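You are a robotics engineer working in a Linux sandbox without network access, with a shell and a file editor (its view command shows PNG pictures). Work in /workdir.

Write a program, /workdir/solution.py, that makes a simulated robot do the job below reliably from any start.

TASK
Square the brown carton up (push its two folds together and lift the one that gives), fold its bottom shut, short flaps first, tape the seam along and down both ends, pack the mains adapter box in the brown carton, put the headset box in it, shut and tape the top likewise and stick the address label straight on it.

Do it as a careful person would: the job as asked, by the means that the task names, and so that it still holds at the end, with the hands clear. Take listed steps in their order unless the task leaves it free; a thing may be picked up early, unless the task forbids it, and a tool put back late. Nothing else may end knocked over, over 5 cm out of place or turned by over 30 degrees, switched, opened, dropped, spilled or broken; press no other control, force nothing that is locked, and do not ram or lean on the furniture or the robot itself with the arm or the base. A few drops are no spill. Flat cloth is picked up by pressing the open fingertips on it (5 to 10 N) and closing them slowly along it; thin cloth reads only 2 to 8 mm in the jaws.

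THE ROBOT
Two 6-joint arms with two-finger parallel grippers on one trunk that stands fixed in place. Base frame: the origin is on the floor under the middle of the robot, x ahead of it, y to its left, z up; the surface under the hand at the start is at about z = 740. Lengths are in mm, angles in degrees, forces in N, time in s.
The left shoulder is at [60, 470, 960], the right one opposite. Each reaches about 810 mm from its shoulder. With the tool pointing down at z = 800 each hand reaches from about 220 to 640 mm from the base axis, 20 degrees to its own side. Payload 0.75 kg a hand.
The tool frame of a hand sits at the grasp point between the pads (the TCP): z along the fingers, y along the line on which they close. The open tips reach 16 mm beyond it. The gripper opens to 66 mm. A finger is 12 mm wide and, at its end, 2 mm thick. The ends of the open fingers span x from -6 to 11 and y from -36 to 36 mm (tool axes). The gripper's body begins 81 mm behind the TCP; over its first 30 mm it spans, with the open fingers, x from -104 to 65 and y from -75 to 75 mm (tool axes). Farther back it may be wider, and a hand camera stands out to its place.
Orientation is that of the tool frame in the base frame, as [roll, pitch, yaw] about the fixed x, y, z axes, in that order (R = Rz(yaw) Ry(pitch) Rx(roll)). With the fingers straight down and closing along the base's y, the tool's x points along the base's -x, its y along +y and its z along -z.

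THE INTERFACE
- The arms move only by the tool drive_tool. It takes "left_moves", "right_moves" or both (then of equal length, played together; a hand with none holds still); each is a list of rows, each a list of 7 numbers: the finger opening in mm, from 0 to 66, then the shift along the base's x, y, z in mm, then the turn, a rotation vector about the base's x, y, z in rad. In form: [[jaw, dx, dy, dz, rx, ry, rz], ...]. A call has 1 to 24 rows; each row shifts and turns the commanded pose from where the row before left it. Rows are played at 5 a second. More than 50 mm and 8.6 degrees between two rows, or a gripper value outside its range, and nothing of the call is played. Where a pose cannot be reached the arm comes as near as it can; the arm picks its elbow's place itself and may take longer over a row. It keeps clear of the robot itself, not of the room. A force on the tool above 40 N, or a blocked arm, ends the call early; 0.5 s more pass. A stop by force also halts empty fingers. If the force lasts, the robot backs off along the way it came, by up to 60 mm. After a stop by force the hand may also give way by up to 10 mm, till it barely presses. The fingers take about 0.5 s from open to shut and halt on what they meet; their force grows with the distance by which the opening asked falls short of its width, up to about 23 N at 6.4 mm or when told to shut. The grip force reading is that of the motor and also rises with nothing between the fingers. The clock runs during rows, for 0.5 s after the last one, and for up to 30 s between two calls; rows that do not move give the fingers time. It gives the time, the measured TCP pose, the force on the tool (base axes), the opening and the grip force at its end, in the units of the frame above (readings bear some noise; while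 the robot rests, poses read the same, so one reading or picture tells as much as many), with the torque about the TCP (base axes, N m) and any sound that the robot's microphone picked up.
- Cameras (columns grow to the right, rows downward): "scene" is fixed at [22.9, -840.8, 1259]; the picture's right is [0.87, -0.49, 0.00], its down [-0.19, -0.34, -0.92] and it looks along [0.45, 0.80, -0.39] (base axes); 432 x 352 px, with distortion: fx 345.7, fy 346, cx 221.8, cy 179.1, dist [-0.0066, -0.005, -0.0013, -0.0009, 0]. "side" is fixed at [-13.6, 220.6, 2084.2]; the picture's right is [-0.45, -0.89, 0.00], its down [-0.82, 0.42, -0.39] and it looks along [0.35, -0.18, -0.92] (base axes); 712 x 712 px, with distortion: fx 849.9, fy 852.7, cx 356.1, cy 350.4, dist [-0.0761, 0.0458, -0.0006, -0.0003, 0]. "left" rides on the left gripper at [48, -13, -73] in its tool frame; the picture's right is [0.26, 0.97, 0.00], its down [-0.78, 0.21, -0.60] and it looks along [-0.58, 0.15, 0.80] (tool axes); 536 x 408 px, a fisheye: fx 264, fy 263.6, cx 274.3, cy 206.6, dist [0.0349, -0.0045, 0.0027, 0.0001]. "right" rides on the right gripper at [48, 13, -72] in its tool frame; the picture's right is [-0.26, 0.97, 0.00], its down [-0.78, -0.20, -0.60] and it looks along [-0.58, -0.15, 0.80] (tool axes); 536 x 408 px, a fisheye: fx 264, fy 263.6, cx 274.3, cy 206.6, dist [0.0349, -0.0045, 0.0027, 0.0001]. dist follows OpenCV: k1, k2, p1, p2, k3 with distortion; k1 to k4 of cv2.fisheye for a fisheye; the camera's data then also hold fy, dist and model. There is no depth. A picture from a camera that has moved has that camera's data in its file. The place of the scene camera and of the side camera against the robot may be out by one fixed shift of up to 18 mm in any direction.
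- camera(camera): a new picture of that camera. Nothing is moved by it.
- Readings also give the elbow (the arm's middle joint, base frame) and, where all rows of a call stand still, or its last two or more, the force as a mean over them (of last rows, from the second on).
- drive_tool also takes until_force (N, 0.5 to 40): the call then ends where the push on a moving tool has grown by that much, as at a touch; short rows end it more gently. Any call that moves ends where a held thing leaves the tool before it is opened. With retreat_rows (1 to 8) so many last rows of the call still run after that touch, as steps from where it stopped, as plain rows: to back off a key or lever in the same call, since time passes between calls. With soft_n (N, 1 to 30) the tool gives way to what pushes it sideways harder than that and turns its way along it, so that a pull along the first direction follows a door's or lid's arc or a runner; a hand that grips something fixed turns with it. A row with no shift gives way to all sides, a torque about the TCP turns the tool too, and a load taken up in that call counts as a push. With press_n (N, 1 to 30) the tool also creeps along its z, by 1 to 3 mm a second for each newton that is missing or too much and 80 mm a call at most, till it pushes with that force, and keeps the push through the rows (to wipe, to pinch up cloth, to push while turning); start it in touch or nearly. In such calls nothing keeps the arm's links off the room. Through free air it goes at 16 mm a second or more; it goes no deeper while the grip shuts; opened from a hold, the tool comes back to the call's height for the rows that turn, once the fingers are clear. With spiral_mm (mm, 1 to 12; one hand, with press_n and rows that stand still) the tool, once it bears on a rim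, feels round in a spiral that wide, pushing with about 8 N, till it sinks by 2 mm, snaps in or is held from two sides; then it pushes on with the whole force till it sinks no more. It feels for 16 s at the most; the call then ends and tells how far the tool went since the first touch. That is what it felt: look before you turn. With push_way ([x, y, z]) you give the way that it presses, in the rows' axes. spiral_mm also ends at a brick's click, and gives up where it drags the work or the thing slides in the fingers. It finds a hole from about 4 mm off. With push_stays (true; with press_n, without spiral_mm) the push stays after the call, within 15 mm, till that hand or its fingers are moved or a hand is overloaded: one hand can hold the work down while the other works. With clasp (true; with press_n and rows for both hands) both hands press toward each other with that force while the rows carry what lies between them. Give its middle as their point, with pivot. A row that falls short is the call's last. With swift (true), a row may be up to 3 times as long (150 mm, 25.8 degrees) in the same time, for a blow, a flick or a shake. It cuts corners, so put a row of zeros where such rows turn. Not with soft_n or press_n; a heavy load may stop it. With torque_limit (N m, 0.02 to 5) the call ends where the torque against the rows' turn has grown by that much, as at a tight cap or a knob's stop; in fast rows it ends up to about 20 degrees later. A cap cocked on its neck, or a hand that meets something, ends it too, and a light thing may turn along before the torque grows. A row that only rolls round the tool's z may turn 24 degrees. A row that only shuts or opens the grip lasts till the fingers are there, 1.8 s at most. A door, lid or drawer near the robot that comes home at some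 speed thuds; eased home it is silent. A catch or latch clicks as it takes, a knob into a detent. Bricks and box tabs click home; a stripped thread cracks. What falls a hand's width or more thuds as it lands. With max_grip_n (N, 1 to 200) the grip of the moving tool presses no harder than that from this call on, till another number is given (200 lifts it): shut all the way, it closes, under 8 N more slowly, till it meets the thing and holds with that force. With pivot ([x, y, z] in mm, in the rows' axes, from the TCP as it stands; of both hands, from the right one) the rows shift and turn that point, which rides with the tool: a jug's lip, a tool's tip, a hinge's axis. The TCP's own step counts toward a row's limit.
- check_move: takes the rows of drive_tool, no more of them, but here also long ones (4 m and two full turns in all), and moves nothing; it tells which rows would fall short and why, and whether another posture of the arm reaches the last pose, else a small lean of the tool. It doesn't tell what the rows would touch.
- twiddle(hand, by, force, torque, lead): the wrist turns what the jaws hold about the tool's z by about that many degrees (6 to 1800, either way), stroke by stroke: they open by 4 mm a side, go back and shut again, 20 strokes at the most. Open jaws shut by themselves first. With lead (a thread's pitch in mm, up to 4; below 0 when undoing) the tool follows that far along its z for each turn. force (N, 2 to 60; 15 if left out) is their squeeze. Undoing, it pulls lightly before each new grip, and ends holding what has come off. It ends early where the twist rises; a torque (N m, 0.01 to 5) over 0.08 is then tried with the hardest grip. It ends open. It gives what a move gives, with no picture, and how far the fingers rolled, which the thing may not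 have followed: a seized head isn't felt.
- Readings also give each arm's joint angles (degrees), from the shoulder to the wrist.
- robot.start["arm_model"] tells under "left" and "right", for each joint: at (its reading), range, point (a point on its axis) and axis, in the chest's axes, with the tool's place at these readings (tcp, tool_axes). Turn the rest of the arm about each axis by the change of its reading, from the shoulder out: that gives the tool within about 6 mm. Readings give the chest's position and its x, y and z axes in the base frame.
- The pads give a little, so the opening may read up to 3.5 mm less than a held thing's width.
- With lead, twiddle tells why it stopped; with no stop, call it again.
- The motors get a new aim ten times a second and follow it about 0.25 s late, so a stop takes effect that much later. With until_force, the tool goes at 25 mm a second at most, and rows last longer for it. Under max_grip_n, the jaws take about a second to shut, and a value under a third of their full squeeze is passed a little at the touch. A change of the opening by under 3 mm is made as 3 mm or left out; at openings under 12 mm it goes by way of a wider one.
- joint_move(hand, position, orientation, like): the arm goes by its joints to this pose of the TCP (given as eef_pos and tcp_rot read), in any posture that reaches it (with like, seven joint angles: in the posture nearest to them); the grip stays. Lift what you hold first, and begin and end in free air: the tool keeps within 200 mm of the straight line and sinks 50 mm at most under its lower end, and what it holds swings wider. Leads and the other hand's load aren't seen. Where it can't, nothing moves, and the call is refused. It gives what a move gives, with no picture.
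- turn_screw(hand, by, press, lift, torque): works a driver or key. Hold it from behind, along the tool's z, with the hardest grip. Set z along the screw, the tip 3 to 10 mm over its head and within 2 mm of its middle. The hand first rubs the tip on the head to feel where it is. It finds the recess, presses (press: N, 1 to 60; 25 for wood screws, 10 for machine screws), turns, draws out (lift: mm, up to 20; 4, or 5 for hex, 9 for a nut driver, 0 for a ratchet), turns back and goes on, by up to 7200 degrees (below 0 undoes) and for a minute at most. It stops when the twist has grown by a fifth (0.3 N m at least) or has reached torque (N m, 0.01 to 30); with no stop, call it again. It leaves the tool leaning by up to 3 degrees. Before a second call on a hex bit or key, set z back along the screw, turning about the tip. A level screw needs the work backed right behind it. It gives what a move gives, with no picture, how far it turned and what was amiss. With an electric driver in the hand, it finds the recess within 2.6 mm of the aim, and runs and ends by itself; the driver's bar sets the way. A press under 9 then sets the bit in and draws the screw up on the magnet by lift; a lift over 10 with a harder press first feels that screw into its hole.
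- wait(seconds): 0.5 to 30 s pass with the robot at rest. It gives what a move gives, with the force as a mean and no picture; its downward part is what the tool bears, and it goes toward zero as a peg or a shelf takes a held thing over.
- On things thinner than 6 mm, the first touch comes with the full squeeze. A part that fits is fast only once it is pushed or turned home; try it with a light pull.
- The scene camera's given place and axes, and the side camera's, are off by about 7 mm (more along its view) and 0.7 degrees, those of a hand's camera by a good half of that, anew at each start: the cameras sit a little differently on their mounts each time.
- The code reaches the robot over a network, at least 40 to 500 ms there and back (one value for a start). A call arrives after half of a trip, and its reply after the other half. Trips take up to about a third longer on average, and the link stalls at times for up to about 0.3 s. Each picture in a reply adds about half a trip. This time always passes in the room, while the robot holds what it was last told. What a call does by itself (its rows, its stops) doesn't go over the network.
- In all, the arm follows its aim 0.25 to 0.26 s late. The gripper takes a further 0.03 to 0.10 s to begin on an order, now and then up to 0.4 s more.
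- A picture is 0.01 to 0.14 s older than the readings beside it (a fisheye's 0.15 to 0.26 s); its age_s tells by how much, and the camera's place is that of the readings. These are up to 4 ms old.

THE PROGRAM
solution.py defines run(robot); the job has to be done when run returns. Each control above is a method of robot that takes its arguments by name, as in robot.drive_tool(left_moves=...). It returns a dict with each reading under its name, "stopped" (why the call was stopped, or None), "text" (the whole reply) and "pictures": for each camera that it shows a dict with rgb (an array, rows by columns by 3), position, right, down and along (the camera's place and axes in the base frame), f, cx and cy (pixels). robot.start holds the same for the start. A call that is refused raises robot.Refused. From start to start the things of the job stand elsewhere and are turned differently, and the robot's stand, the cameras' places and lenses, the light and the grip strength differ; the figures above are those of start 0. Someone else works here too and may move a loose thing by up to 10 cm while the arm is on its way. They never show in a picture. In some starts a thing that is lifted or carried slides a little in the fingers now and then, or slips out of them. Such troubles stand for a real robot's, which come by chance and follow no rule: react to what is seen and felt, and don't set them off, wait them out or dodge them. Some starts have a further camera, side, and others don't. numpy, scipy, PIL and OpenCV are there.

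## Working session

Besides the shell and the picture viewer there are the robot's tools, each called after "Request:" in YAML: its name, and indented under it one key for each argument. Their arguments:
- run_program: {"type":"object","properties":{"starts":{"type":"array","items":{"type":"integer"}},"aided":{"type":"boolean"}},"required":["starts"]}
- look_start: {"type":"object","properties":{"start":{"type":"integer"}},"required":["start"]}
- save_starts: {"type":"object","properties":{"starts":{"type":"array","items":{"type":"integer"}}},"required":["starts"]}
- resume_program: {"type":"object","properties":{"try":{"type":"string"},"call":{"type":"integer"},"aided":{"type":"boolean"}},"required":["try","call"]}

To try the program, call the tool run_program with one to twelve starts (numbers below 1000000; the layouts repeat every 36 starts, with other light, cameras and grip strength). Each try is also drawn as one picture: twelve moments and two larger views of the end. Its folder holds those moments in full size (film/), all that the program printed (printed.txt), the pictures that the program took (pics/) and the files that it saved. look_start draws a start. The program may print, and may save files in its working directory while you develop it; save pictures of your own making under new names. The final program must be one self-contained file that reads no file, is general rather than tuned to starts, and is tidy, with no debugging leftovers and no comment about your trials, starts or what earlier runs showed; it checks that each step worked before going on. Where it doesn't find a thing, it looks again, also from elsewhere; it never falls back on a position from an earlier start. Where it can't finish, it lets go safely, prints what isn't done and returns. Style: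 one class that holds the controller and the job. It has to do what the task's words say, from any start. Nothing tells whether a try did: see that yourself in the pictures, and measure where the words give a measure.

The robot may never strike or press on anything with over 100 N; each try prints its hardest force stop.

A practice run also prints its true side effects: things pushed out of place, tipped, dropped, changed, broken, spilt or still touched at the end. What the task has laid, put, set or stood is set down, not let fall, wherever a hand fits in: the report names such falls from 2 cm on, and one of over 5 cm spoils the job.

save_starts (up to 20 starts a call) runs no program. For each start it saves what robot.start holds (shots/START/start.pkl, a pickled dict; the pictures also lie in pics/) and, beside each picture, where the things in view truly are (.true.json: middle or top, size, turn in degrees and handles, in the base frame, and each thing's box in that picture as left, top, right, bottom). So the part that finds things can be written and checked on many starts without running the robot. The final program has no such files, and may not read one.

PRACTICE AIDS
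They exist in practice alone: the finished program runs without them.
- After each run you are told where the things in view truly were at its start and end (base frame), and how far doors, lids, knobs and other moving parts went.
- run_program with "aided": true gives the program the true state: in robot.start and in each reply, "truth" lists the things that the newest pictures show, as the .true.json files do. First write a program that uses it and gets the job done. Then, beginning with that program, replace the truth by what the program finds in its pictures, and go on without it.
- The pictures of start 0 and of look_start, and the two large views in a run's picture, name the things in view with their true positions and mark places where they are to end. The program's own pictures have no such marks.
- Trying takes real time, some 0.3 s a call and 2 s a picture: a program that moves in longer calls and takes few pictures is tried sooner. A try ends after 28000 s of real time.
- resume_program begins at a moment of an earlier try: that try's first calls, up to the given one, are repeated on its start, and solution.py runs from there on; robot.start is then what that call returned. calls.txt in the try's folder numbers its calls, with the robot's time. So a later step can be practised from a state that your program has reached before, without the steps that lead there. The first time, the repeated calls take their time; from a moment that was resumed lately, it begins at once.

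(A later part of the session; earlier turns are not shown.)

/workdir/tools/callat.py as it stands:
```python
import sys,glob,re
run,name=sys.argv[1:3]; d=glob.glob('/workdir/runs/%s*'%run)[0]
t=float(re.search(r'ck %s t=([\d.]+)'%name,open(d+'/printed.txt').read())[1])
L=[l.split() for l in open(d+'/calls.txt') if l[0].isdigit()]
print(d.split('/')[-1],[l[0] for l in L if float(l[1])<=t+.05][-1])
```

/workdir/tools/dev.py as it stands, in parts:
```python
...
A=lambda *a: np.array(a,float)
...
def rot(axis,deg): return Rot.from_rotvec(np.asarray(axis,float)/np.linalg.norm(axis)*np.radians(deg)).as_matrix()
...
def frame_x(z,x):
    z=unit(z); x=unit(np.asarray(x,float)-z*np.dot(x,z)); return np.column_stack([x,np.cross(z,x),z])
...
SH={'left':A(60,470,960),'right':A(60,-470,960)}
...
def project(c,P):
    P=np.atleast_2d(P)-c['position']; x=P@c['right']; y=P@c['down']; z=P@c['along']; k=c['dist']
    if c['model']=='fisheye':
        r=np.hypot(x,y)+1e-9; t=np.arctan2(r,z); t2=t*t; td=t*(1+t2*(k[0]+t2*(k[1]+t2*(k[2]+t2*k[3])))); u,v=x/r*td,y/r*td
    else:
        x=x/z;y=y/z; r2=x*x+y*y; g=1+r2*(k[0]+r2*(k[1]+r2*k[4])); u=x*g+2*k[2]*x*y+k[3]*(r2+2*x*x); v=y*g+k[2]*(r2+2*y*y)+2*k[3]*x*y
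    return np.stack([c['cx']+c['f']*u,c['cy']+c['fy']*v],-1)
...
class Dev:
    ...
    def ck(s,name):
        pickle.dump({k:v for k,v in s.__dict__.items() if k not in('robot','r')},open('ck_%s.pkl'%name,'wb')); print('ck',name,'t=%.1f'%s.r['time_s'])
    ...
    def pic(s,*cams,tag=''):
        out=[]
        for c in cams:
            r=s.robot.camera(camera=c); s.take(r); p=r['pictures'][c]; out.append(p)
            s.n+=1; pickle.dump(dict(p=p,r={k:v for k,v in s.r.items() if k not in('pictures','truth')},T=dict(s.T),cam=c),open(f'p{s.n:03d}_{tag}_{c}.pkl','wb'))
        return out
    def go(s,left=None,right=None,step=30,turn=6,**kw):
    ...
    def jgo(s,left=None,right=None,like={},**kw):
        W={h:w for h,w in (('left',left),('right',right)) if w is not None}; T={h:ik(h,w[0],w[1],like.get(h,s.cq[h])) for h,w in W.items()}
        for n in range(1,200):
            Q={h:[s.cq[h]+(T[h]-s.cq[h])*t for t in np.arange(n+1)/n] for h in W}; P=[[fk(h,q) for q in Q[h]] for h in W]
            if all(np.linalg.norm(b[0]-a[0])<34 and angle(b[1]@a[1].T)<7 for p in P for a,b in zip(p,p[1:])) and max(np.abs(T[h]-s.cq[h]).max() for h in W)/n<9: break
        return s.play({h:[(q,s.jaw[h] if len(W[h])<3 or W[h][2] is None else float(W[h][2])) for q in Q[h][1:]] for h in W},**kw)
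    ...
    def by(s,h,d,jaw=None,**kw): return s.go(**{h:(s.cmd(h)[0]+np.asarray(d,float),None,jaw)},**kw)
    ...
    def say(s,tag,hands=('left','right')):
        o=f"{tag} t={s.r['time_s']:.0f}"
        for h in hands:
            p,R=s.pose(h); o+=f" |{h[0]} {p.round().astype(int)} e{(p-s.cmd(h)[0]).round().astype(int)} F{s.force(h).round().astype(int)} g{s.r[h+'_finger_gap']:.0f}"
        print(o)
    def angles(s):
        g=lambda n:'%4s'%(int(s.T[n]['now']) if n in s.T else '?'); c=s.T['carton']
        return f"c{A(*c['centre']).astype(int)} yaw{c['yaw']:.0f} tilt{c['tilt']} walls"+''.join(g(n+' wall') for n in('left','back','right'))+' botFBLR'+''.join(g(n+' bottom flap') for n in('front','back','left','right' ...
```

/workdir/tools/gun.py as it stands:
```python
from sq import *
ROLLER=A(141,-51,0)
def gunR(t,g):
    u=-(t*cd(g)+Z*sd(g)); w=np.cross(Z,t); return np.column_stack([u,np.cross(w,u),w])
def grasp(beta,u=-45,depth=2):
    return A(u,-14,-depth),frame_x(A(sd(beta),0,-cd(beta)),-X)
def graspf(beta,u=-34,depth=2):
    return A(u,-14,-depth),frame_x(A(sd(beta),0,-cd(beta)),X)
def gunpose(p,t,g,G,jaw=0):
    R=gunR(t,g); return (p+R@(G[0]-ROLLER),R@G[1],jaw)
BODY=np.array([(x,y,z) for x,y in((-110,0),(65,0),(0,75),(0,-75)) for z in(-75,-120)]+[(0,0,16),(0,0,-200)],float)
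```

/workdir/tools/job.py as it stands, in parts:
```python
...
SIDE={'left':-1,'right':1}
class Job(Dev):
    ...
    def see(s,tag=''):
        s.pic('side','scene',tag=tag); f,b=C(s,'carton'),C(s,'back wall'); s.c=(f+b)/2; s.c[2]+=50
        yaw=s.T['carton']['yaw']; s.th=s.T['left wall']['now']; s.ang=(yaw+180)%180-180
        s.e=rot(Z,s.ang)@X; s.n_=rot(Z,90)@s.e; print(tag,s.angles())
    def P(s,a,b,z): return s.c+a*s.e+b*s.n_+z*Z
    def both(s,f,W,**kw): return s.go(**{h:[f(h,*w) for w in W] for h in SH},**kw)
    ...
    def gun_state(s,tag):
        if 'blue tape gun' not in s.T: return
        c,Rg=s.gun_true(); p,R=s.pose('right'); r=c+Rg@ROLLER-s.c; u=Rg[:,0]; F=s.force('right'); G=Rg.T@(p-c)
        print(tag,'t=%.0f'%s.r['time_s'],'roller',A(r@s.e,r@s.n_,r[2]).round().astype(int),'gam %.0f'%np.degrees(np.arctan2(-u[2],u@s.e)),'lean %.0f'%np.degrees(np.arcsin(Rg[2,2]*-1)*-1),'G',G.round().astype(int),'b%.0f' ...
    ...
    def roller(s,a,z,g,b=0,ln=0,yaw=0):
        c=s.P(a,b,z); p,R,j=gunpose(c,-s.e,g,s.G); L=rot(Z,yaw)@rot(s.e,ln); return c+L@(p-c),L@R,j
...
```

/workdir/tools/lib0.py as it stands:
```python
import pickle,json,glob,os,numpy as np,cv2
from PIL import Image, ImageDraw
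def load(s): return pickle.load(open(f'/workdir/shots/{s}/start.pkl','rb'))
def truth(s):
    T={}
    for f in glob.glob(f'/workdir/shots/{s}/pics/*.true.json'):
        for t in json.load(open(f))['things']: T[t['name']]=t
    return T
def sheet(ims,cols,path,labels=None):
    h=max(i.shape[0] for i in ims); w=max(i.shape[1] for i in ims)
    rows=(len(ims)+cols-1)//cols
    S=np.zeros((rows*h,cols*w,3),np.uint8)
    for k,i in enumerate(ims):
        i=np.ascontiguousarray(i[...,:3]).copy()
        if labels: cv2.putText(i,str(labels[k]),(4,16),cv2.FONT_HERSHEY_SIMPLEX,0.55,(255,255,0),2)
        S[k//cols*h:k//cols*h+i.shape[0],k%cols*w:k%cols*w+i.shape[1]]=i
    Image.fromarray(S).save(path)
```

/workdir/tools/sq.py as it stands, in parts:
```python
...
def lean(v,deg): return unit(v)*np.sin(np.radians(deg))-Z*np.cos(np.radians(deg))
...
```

Request:
resume_program:
  try: "062_start17"
  call: 74
  aided: true

```text
start 17: the program ran to its end; ended at 253 s after 53 calls; force stops 0; side effects: mo carton back bottom is still touched; mo gun is still touched; picture: runs/063_start17/film.png
truly, at the start (base frame, mm): brown carton middle [366.0, 0.0, 742.0], turned -90.0 degrees; mains adapter box middle [370.0, 208.0, 758.0], turned -178.0 degrees; brown carton inside top [321.0, 0.0, 818.0], turned -90.0 degrees; headset box middle [370.0, 327.0, 756.0], turned 116.0 degrees; address label middle [481.0, 255.0, 815.0], turned -90.0 degrees; brown carton front bottom flap middle [277.0, 0.0, 742.0], turned to 0.0 degrees (shut 90.0, open 0.0); brown carton left bottom flap middle [281.0, 35.0, 748.0], turned to 0.0 degrees (shut 90.0, open 0.0); brown carton left wall middle [366.0, 35.0, 748.0], turned to 2.0 degrees (shut 90.0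, open 0.0); brown carton back bottom flap middle [277.0, -150.0, 751.0], turned to 0.0 degrees (shut 90.0, open 0.0); brown carton back wall middle [366.0, -150.0, 751.0], turned to 178.0 degrees (shut 90.0, open 0.0); brown carton left top flap middle [451.0, 35.0, 748.0], turned to 0.0 degrees (shut 90.0, open 0.0); brown carton front top flap middle [455.0, 0.0, 742.0], turned to 0.0 degrees (shut 90.0, open 0.0); brown carton back top flap middle [455.0, -150.0, 751.0], turned to 0.0 degrees (shut 90.0, open 0.0); label feeder middle [507.0, 255.0, 777.0], turned -90.0 degrees; blue tape gun middle [400.0, -411.0, 769.0], turned 10.0 degrees
truly, at the end (base frame, mm): brown carton middle [333.0, -159.0, 866.0], turned -43.0 degrees; mains adapter box middle [367.0, 221.0, 758.0], turned -178.0 degrees; brown carton inside top [385.0, -103.0, 911.0], turned -43.0 degrees; headset box middle [370.0, 327.0, 756.0], turned 116.0 degrees; address label middle [481.0, 255.0, 815.0], turned -90.0 degrees; brown carton back bottom flap middle [409.0, -72.0, 917.0], turned to 90.3 degrees (shut 90.0, open 0.0); blue tape gun middle [280.0, -10.0, 1103.0], turned -40.0 degrees; brown carton back wall middle [435.0, -44.0, 866.0], turned to 88.8 degrees (shut 90.0, open 0.0); brown carton left bottom flap middle [331.0, -50.0, 913.0], turned to 90.0 degrees (shut 90.0, open 0.0); brown carton left wall middle [302.0, -25.0, 866.0], turned to 91.2 degrees (shut 90.0, open 0.0); brown carton front bottom flap middle [359.0, -131.0, 917.0], turned to 90.2 degrees (shut 90.0, open 0.0); brown carton right bottom flap middle [437.0, -152.0, 913.0], turned to 90.0 degrees (shut 90.0, open 0.0); brown carton back top flap middle [435.0, -45.0, 778.0], turned to 1.1 degrees (shut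 90.0, open 0.0); brown carton left top flap middle [302.0, -25.0, 781.0], turned to 0.0 degrees (shut 90.0, open 0.0); brown carton right wall middle [466.0, -178.0, 866.0], turned to 91.2 degrees (shut 90.0, open 0.0); brown carton front top flap middle [333.0, -158.0, 778.0], turned to 1.2 degrees (shut 90.0, open 0.0)
truly, parts that move: brown carton front bottom flap turns from 90 (shut) to 0 (open) degrees: 0 at the start, -2.1 to 90.3 on the way, 90.2 at the end; brown carton left bottom flap turns from 90 (shut) to 0 (open) degrees: 0 at the start, -0.1 to 99.7 on the way, 90 at the end; brown carton left wall turns from 90 (shut) to 0 (open) degrees: 2 at the start, 2 to 134.5 on the way, 91.2 at the end; brown carton back bottom flap turns from 90 (shut) to 0 (open) degrees: 0 at the start, 0 to 90.3 on the way, 90.3 at the end; brown carton back wall turns from 90 (shut) to 0 (open) degrees: 178 at the start, 45.6 to 178 on the way, 88.8 at the end; brown carton left top flap turns from 90 (shut) to 0 (open) degrees: 0 at the start, 0 to 0 on the way, 0 at the end; brown carton front top flap turns from 90 (shut) to 0 (open) degrees: 0 at the start, -1.5 to 3.3 on the way, 1.2 at the end; brown carton back top flap turns from 90 (shut) to 0 (open) degrees: 0 at the start, -0.6 to 4.3 on the way, 1.1 at the end
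gun t=164 |r [ 365 -432  767] e[0 0 0] F[1 2 3] g50
moved c[ 332 -157  866] yaw-43 tilt90 walls  91  88  91 botFBLR  88  90  90  90 top   0   2   0   0
G [-41.3 -11.2   3.8] beta 50
ck up t=193.0
a t=196 roller [130   4 -62] gam 109 lean -3 G [-44 -12   3] b50 F [13  8 -4] M-0.96 g22.6
  ! {'heard': 'rip, rip'}
  ! {'heard': 'rip, rip'}
e t=208 roller [52 11 14] gam 85 lean -4 G [-44 -12   1] b49 F [3 8 5] M0.16 g21.8
c[ 332 -157  866] yaw-43 tilt90 walls  91  88  91 botFBLR  90  90  90  90 top   0   1   0   0
ck top t=207.7
aside t=216 |l [400 -19 930] e[ 8 -8 46] F[-2  5 26] g0 |r [ 435 -153 1118] e[ 0  0 18] F[4 2 4] g22
  ! {'heard': 'rip, rip, rip, rip'}
  ! {'heard': 'rip, rip, rip'}
f t=226 roller [-91  -5  16] gam 48 lean -1 G [-41 -12  -2] b47 F [ 6 -7 -3] M-0.20 g21.8
ck end t=226.4
h t=232 roller [-133  -10   -9] gam 34 lean -0 G [-41 -13  -3] b47 F [-1  1  0] M0.13 g21.8
ck over t=232.5
  ! {'heard': 'rip'}
i t=235 roller [-122   -7  -23] gam 35 lean -1 G [-41 -15  -4] b48 F [-17   9  -4] M1.01 g23.0
  ! {'heard': 'rip'}
j t=239 roller [-122   -8  -70] gam 35 lean -1 G [-42 -14  -3] b48 F [-6  0 -1] M0.88 g23.0
c[ 333 -158  866] yaw-43 tilt90 walls  91  88  91 botFBLR  90  90  90  90 top   1   1   0   0
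ck down t=238.6
k40 t=241 roller [-121   -5  -64] gam 47 lean -2 G [-42 -15  -3] b48 F [-13   8  -5] M0.39 g23.0
k50 t=244 roller [-129   -7  -58] gam 57 lean -1 G [-44 -15  -2] b47 F [-13   7  -1] M0.45 g23.0
k60 t=246 roller [-136  -10  -50] gam 68 lean -0 G [-43 -14  -2] b46 F [-13   7   1] M0.69 g23.0
l t=249 roller [-166   -4  -59] gam 63 lean -1 G [-45 -14  -3] b49 F [ 8 -8 -6] M0.42 g22.2
  ! {'heard': 'snap'}
m t=251 roller [-166   -3   40] gam 81 lean -1 G [-45 -14  -2] b49 F [ 0  1 -8] M0.18 g22.2
c[ 333 -159  866] yaw-43 tilt90 walls  91  88  91 botFBLR  90  90  90  90 top   1   1   0   0
```

```bash
cd /workdir; ls runs/063_start17/*.pkl | xargs -n1 basename | tr '\n' ' '; cat tools/v.py; python3 tools/film.py 2>&1 | tail -1; cat tools/film.py
```

```text
ck_down.pkl ck_end.pkl ck_over.pkl ck_top.pkl ck_up.pkl p013_seat_side.pkl p014_seat_scene.pkl p015_moved_side.pkl p016_moved_scene.pkl p017__side.pkl p018__scene.pkl p019_a_side.pkl p020_e_side.pkl p021_f_side.pkl p022_h_side.pkl p023_i_side.pkl p024_j_side.pkl p025_j_scene.pkl p026_k40_side.pkl p027_k50_side.pkl p028_k60_side.pkl p029_l_side.pkl p030_m_side.pkl p031_m_scene.pkl """v.py RUN cols width pat[:x0,y0,x1,y1] ... -> view/a.png (gamma-lifted)"""
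import sys,glob,pickle,os; sys.path.insert(0,'/workdir/tools')
from lib0 import *
run=sorted(glob.glob('/workdir/runs/%s*'%(sys.argv[1] if sys.argv[1]!='-' else '')))[-1]; cols,W=int(sys.argv[2]),int(sys.argv[3]); ims=[]; names=[]
for a in sys.argv[4:]:
    pats,_,crop=a.partition(':')
    for p in pats.split('+'):
        for f in sorted(glob.glob(f'{run}/p*{p}*.pkl')):
            im=pickle.load(open(f,'rb'))['p']['rgb']
            if crop: b=list(map(int,crop.split(','))); im=im[b[1]:b[3],b[0]:b[2]]
            H=int(W*.76); k=min(W/im.shape[1],H/im.shape[0]); im=cv2.resize(im,None,fx=k,fy=k,interpolation=cv2.INTER_CUBIC if k>1 else cv2.INTER_AREA)[:H,:W]; o=np.zeros((H,W,3),np.uint8); o[:im.shape[0],:im.shape[1]]=255*(im/255.)**.8
            ims.append(o); names.append(os.path.basename(f)[1:-4])
sheet(ims,cols,'/workdir/view/a.png',names); print(run,len(ims))
IndexError: list index out of range
import sys,glob,cv2,numpy as np
run=sorted(glob.glob('/workdir/runs/%s*'%(sys.argv[1] if sys.argv[1]!='-' else '')))[-1]
idx=[int(i) for i in sys.argv[2].split(',')]; fs=sorted(glob.glob(run+'/film/*.png')); b=list(map(int,sys.argv[3].split(','))) if len(sys.argv)>3 else None
cols=int(sys.argv[4]) if len(sys.argv)>4 else min(3,len(idx)); W=1200//cols if cols>1 else 700
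ims=[]
for i in idx:
    im=cv2.imread(fs[i]); H0,W0=im.shape[:2]
    if b: im=im[H0*b[1]//100:H0*b[3]//100,W0*b[0]//100:W0*b[2]//100]
    k=W/im.shape[1]; im=cv2.resize(im,None,fx=k,fy=k,interpolation=cv2.INTER_CUBIC); im=(255*(im/255.)**.7).astype(np.uint8); cv2.putText(im,fs[i].split('/')[-1],(4,16),0,.5,(0,255,255),1); ims.append(im)
while len(ims)%cols: ims.append(0*ims[0])
cv2.imwrite('/workdir/view/a.png',np.vstack([np.hstack(ims[i:i+cols]) for i in range(0,len(ims),cols)])); print(run,H0,W0)
```

View /workdir/runs/063_start17/film.png

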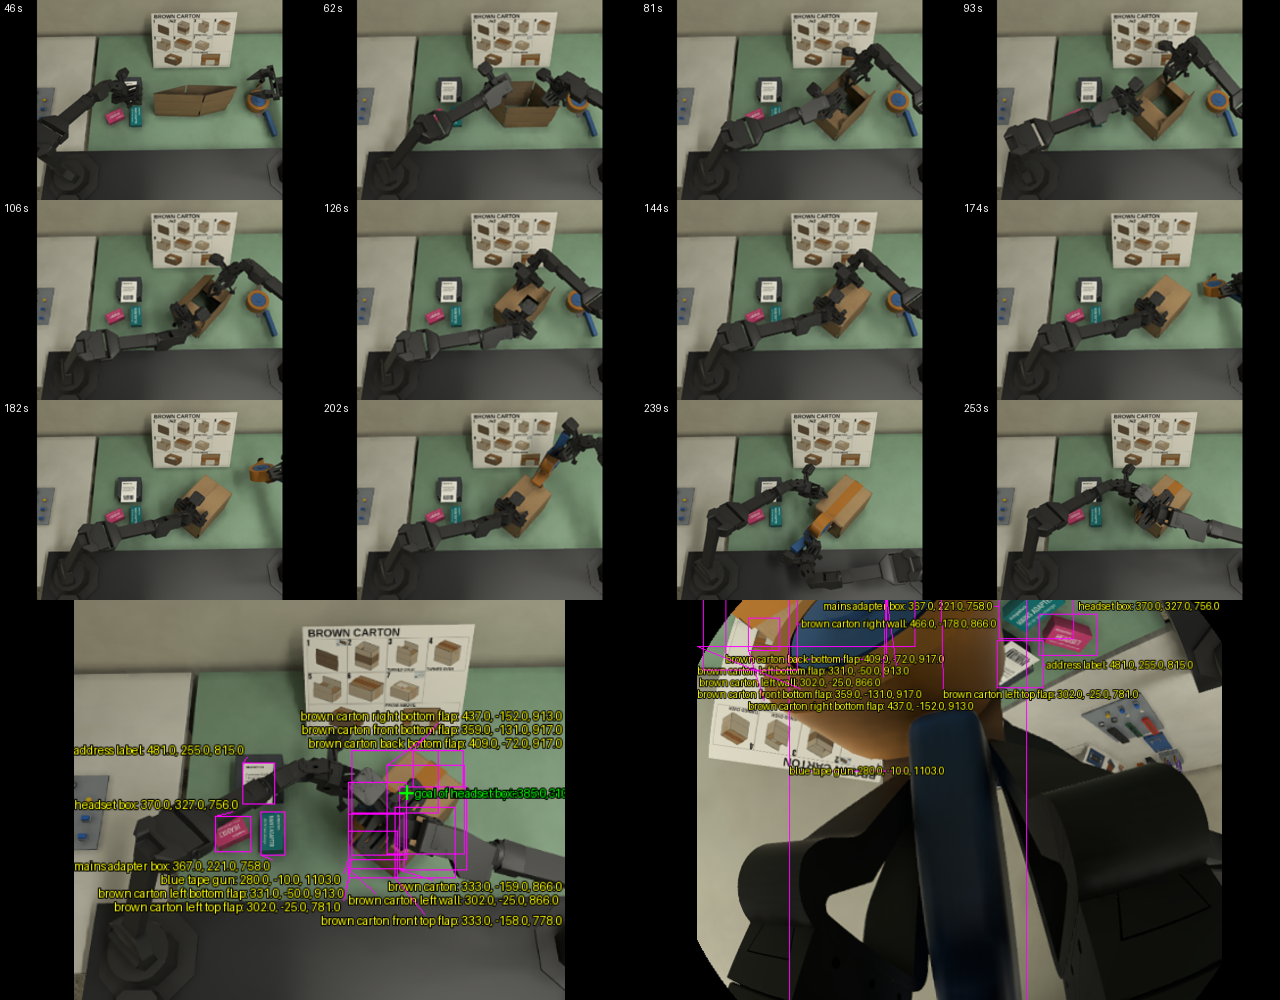

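```bash
cd /workdir; python3 - <<'E'
import sys,pickle; sys.path.insert(0,'tools')
from dev import *
for n in ('p025_j_scene','p030_m_side'):
    p=pickle.load(open('runs/063_start17/%s.pkl'%n,'rb'))['p']; print(n,p['position'],project(p,A(300,-25,880)))
E
python3 tools/v.py 063 3 400 j_side+k60_side+l_side+m_side:200,250,520,500 j_scene+m_scene
```

```text
p025_j_scene [-107.7   88.4 2023.6] [[263.3 207.8]]
p030_m_side [ 679.6  165.2 1701.8] [[360.7 308.8]]
/workdir/runs/063_start17 6
```

View /workdir/view/a.png

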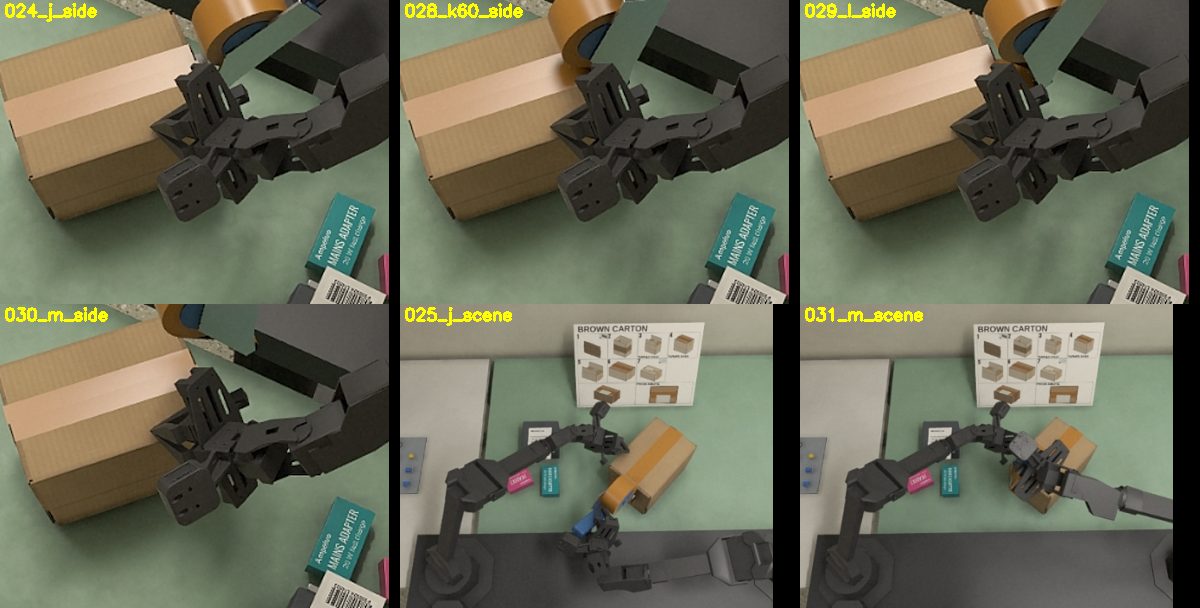

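```bash
cd /workdir
cat >> tools/job.py <<'E'
    def put_gun(s):
        c,Rg=s.home; G=graspf(8,-38,2); p,R=c+Rg@G[0],rot(Z,7)@Rg@G[1]; nose=c+Rg@A(153,-14,-29)
        arc=lambda b,up=0,jaw=0:(nose+rot(Rg[:,1],b)@(p-nose)+up*Z,R,jaw)
        s.jgo(right=arc(45,110),like={'right':A(0,0,90,0,80,170)}); s.go(right=arc(45,10),step=15); s.go(right=[arc(b) for b in range(40,-1,-5)],step=8); s.load.pop('right')
        s.go(right=arc(0)); s.say('down',['right']); s.go(right=[arc(0,0,50)]*3); s.go(right=arc(0,160,50)); s.G=None
    def clasp(s,h,c,az,roll,out,jaw=66):
        e=rot(Z,az)@X; m=-SIDE[h]*e; u=rot(e,roll)@Z; p=35*cd(roll)
        return tip(c-m*(110+out),frame_x(m*cd(p)-u*sd(p),u),jaw)
    def flip(s,to,az,sg=1):
        c=s.c-65*Z; a0=s.ang; mid=A(max(to[0],360),(c[1]+to[1])/2,925); up=lambda z:A(to[0],to[1],z)
        s.jgo(like={'left':A(30,10,100,50,50,0),'right':A(30,10,100,50,50,0)},**{h:s.clasp(h,c+90*Z,a0,0,45) for h in SH})
        s.both(s.clasp,[(c,a0,0,25)]); s.both(s.clasp,[(c,a0,0,-18)],step=8); s.say('clasp')
        s.both(s.clasp,[(c+50*Z,a0,0,-18),(mid,-85,0,-18)]); s.pic('side','scene',tag='lift'); s.say('lift'); print(s.angles())
        s.both(s.clasp,[(mid,-85,sg*r,-18) for r in range(15,91,15)]); s.pic('side','scene',tag='half'); s.say('half'); print(s.angles())
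        s.both(s.clasp,[(mid,-85,sg*r,-18) for r in range(105,181,15)]); s.pic('side','scene',tag='over'); s.say('over'); print(s.angles())
        s.both(s.clasp,[(up(830),az,sg*180,-18)]); s.both(s.clasp,[(up(799),az,sg*180,-18)],step=8); s.say('down')
        s.both(s.clasp,[(up(805),az,sg*180,20),(up(930),az,sg*180,50)]); s.pic('side','scene',tag='flipped'); print(s.angles()); s.ck('flipped')
E
cat > solution.py <<'E'
import sys; sys.path.insert(0,'/workdir/tools')
from job import *
def run(robot):
    d=Job(robot,load=('063','down')); r=lambda a,z,g,y=0:d.roller(a,z,g,6,2,y)
    def st(t,*c): d.pic('side',*c,tag=t); d.gun_state(t)
    d.go(right=r(-92,-56,52),turn=3); st('k'); d.go(right=r(-150,-56,58),step=8); st('l');
    for z,g in((-40,62),(-20,66),(0,70),(40,78)): d.go(right=r(-155,z,g)); print(z)
    d.go(right=r(-100,90,85)); d.put_gun(); d.by('left',A(0,0,120)); d.see('taped'); d.ck('taped')
    look=lambda h:(d.P(SIDE[h]*190,0,20),frame_x(lean(-SIDE[h]*d.e,20),SIDE[h]*d.e),66)
    d.jgo(left=look('left'),right=look('right'),like={h:A(30,10,100,0,50,0) for h in SH}); d.pic('left','right',tag='ends')
    d.flip(A(350,-20,0),-88,SG)
SG=1
E
for sg in 1 -1; do sed -i "s/^SG=.*/SG=$sg/" solution.py; AZ=-43 YW=-100 python3 tools/dry.py 383; done;  python3 tools/callat.py 063 down
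```

```text
FAIL [('run', 11), ('flip', 100), ('both', 10)] RuntimeError('left unreachable wp1 t0.43 [350.6  47.6 930.1] q=[ 60.1  17.1 114.2 173.6   6.4   5.9] from [ 64.4  18.6 112.6  53.   -9.6 132.8]')
383 right [   6.   -8.   34.  -68.   20. -116.] [ 93.  59. 136.  49. 115. 170.]
383 left [ 45.  10.  79. -12. -28. -14.] [ 77.  31. 118.  95.  51. 136.]
  near {('run', 6): (22, 'finger-', 'nose'), ('run', 7): (21, 'rail', 'nose'), ('run', 8): (18, 'rail', 'nose'), ('put_gun', 91): (15, 'rail', 'nose')}
FAIL [('run', 11), ('flip', 100), ('both', 10)] RuntimeError('left unreachable wp1 t0.43 [350.6  47.6 930.1] q=[ 60.1  17.1 114.2 173.6   6.4   5.9] from [ 64.4  18.6 112.6  53.   -9.6 132.8]')
383 right [   6.   -8.   34.  -68.   20. -116.] [ 93.  59. 136.  49. 115. 170.]
383 left [ 45.  10.  79. -12. -28. -14.] [ 77.  31. 118.  95.  51. 136.]
  near {('run', 6): (22, 'finger-', 'nose'), ('run', 7): (21, 'rail', 'nose'), ('run', 8): (18, 'rail', 'nose'), ('put_gun', 91): (15, 'rail', 'nose')}
063_start17 114
```

```bash
cd /workdir; python3 - <<'E'
s=open('/workdir/tools/job.py').read()
s=s.replace("def clasp(s,h,c,az,roll,out,jaw=66):","def clasp(s,h,c,az,roll,out,pitch=35,jaw=66):").replace("p=35*cd(roll)","p=pitch*cd(roll)")
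s=s.replace("s.clasp(h,c+90*Z,a0,0,45)","s.clasp(h,c+90*Z,a0,0,45,58)").replace("[(c,a0,0,25)]); s.both(s.clasp,[(c,a0,0,-18)]","[(c,a0,0,25,58)]); s.both(s.clasp,[(c,a0,0,-18,58)]").replace("[(c+50*Z,a0,0,-18),(mid,-85,0,-18)]","[(c+30*Z,a0,0,-18,58),(mid-30*Z,-88,0,-18,58),(mid,-88,0,-18)]").replace("mid,-85","mid,-88").replace("A(30,10,100,50,50,0),'right':A(30,10,100,50,50,0)","A(30,10,100,0,50,0),'right':A(30,10,100,0,50,0)")
open('/workdir/tools/job.py','w').write(s)
E
for sg in 1 -1; do sed -i "s/^SG=.*/SG=$sg/" solution.py; AZ=-43 YW=-100 python3 tools/dry.py 383; done
```

```text
FAIL [('run', 11), ('flip', 100), ('both', 10)] RuntimeError('left unreachable wp1 t0.38 [356.3  44.7 905.9] q=[  60.8   23.1   96.1   -1.    28.9 -178.3] from [  63.4   24.2   94.5   -9.8   30.  -163.7]')
383 right [   6.   -8.   47.  -68.   20. -116.] [ 93.  47. 136.  30. 103. 170.]
383 left [  45.   13.   79.  -31.   28. -137.] [ 72.  31. 102.  56.  51.  34.]
  near {('run', 6): (22, 'finger-', 'nose'), ('run', 7): (21, 'rail', 'nose'), ('run', 8): (18, 'rail', 'nose'), ('put_gun', 91): (15, 'rail', 'nose')}
FAIL [('run', 11), ('flip', 100), ('both', 10)] RuntimeError('left unreachable wp1 t0.38 [356.3  44.7 905.9] q=[  60.8   23.1   96.1   -1.    28.9 -178.3] from [  63.4   24.2   94.5   -9.8   30.  -163.7]')
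383 right [   6.   -8.   47.  -68.   20. -116.] [ 93.  47. 136.  30. 103. 170.]
383 left [  45.   13.   79.  -31.   28. -137.] [ 72.  31. 102.  56.  51.  34.]
  near {('run', 6): (22, 'finger-', 'nose'), ('run', 7): (21, 'rail', 'nose'), ('run', 8): (18, 'rail', 'nose'), ('put_gun', 91): (15, 'rail', 'nose')}
```

```bash
cd /workdir; sed -i 's/frame_x(m\*cd(p)-u\*sd(p),u),jaw)/frame_x(m*cd(p)-u*sd(p),-u),jaw)/' tools/job.py
for sg in 1 -1; do sed -i "s/^SG=.*/SG=$sg/" solution.py; AZ=-43 YW=-100 python3 tools/dry.py 383; done
```

```text
FAIL [('run', 11), ('flip', 101), ('both', 10)] RuntimeError('left unreachable wp1 t1.00 [350.2  43.  935.7] q=[  47.6   14.8  120.1  126.4   27.1 -174.4] from [  47.    14.6  118.2  115.5   25.9 -160. ]')
383 right [   6.   -8.   48.  -68.   20. -120.] [ 93.  45. 136.  73. 102. 170.]
383 left [  42.   14.   79.  -29.   30. -104.] [ 72.  31. 108.  77.  51.  50.]
  near {('run', 6): (22, 'finger-', 'nose'), ('run', 7): (21, 'rail', 'nose'), ('run', 8): (18, 'rail', 'nose'), ('put_gun', 91): (15, 'rail', 'nose')}
383 right [   6.   -8.   48.  -68.   20. -120.] [ 93.  45. 137. 120. 102. 170.]
383 left [  28.    7.   79.  -29.   27. -104.] [ 72.  34. 126. 145.  72.  72.]
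  near {('run', 6): (22, 'finger-', 'nose'), ('run', 7): (21, 'rail', 'nose'), ('run', 8): (18, 'rail', 'nose'), ('put_gun', 91): (15, 'rail', 'nose')}
```

Request:
resume_program:
  try: "063_start17"
  call: 114
  aided: true

```text
start 17: the program ran to its end; ended at 316 s after 41 calls; force stops 0; side effects: none; picture: runs/064_start17/film.png
truly, at the start (base frame, mm): brown carton middle [366.0, 0.0, 742.0], turned -90.0 degrees; mains adapter box middle [370.0, 208.0, 758.0], turned -178.0 degrees; brown carton inside top [321.0, 0.0, 818.0], turned -90.0 degrees; headset box middle [370.0, 327.0, 756.0], turned 116.0 degrees; address label middle [481.0, 255.0, 815.0], turned -90.0 degrees; brown carton front bottom flap middle [277.0, 0.0, 742.0], turned to 0.0 degrees (shut 90.0, open 0.0); brown carton left bottom flap middle [281.0, 35.0, 748.0], turned to 0.0 degrees (shut 90.0, open 0.0); brown carton left wall middle [366.0, 35.0, 748.0], turned to 2.0 degrees (shut 90.0, open 0.0); brown carton back bottom flap middle [277.0, -150.0, 751.0], turned to 0.0 degrees (shut 90.0, open 0.0); brown carton back wall middle [366.0, -150.0, 751.0], turned to 178.0 degrees (shut 90.0, open 0.0); brown carton left top flap middle [451.0, 35.0, 748.0], turned to 0.0 degrees (shut 90.0, open 0.0); brown carton front top flap middle [455.0, 0.0, 742.0], turned to 0.0 degrees (shut 90.0, open 0.0); brown carton back top flap middle [455.0, -150.0, 751.0], turned to 0.0 degrees (shut 90.0, open 0.0); label feeder middle [507.0, 255.0, 777.0], turned -90.0 degrees; blue tape gun middle [400.0, -411.0, 769.0], turned 10.0 degrees
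truly, at the end (base frame, mm): brown carton middle [561.0, -30.0, 782.0], turned -105.0 degrees; mains adapter box middle [367.0, 222.0, 758.0], turned -178.0 degrees; brown carton inside top [476.0, -8.0, 794.0], turned -105.0 degrees; headset box middle [370.0, 327.0, 756.0], turned 116.0 degrees; address label middle [481.0, 255.0, 815.0], turned -90.0 degrees; brown carton right wall middle [474.0, -123.0, 829.0], turned to 89.8 degrees (shut 90.0, open 0.0); brown carton right top flap middle [526.0, -133.0, 896.0], turned to 5.2 degrees (shut 90.0, open 0.0); brown carton back wall middle [444.0, 0.0, 877.0], turned to 90.2 degrees (shut 90.0, open 0.0); brown carton right bottom flap middle [455.0, -79.0, 791.0], turned to 87.0 degrees (shut 90.0, open 0.0); brown carton back bottom flap middle [421.0, 6.0, 799.0], turned to 49.7 degrees (shut 90.0, open 0.0); brown carton back top flap middle [497.0, -14.0, 946.0], turned to -0.2 degrees (shut 90.0, open 0.0); brown carton left wall middle [530.0, 93.0, 829.0], turned to 89.8 degrees (shut 90.0, open 0.0); brown carton left bottom flap middle [492.0, 64.0, 791.0], turned to 87.2 degrees (shut 90.0, open 0.0); label feeder middle [507.0, 255.0, 777.0], turned -90.0 degrees; brown carton left top flap middle [581.0, 80.0, 896.0], turned to 0.1 degrees (shut 90.0, open 0.0); blue tape gun middle [411.0, -398.0, 769.0], turned 16.0 degrees
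truly, parts that move: brown carton front bottom flap turns from 90 (shut) to 0 (open) degrees: 0 at the start, 0 to 89.1 on the way, 51.8 at the end; brown carton left bottom flap turns from 90 (shut) to 0 (open) degrees: 0 at the start, 0 to 90 on the way, 87.2 at the end; brown carton left wall turns from 90 (shut) to 0 (open) degrees: 2 at the start, 2 to 92.5 on the way, 89.8 at the end; brown carton back bottom flap turns from 90 (shut) to 0 (open) degrees: 0 at the start, 0 to 90.3 on the way, 49.7 at the end; brown carton back wall turns from 90 (shut) to 0 (open) degrees: 178 at the start, 87.5 to 178 on the way, 90.2 at the end; brown carton left top flap turns from 90 (shut) to 0 (open) degrees: 0 at the start, 0 to 0.1 on the way, 0.1 at the end; brown carton front top flap turns from 90 (shut) to 0 (open) degrees: 0 at the start, -0.2 to 1.7 on the way, 1.1 at the end; brown carton back top flap turns from 90 (shut) to 0 (open) degrees: 0 at the start, -0.2 to 2.4 on the way, -0.2 at the end
k t=242 roller [-153   11  -65] gam 60 lean -6 G [-48 -14   2] b53 F [-19   6  -4] M0.66 g22.6
l t=244 roller [-157   13  -61] gam 61 lean -5 G [-49 -14   1] b53 F [ 7 -8 -6] M0.17 g22.2
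-40
-20
0
40
  ! {'heard': 'snap'}
down t=270 |r [ 372 -432  773] e[ 7 -1  6] F[ 2  0 16] g22
taped c[ 333 -154  866] yaw-41 tilt90 walls  92  88  92 botFBLR  51  52  88  88 top   0   1   0   0
ck taped t=275.2
clasp t=293 |l [290 -28 857] e[-19   3 -10] F[-14  21   1] g66 |r [ 481 -188  867] e[ 27 -31  -1] F[21 -5 -2] g66
lift t=297 |l [380  74 927] e[ 24  28 -11] F[ 6 15 -3] g66 |r [ 383 -188  928] e[ 19 -29 -10] F[  2 -20   3] g66
c[241 -57 873] yaw-89 tilt90 walls  89  90  89 botFBLR  50  50  87  87 top   1   0   0   0
half t=302 |l [389  76 925] e[28 25  0] F[ 5 14 -8] g66 |r [ 391 -189  924] e[ 22 -24  -1] F[  5 -16  -7] g66
c[ 345  -55 1067] yaw-89 tilt179 walls  89  90  89 botFBLR  50  50  87  87 top   1   0   0   0
over t=308 |l [357  51 932] e[1 1 2] F[-6  4  1] g66 |r [ 364 -163  930] e[0 1 0] F[-5 -1  1] g66
c[532 -54 783] yaw-106 tilt54 walls  89  90  89 botFBLR  53  49  87  87 top   1   0   0   5
down t=312 |l [347  89 806] e[1 1 2] F[-3  3  4] g66 |r [ 353 -126  804] e[-1  2  0] F[-4 -3  4] g66
c[561 -30 782] yaw-105 tilt52 walls  89  90  89 botFBLR  51  49  87  87 top   1   0   0   5
ck flipped t=314.8
```

```bash
cd /workdir; python3 tools/v.py 064 3 400 k_side+l_side+taped_side:150,200,520,500 ends_left+ends_right half_side:100,150,600,560
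```

```text
/workdir/runs/064_start17 6
```

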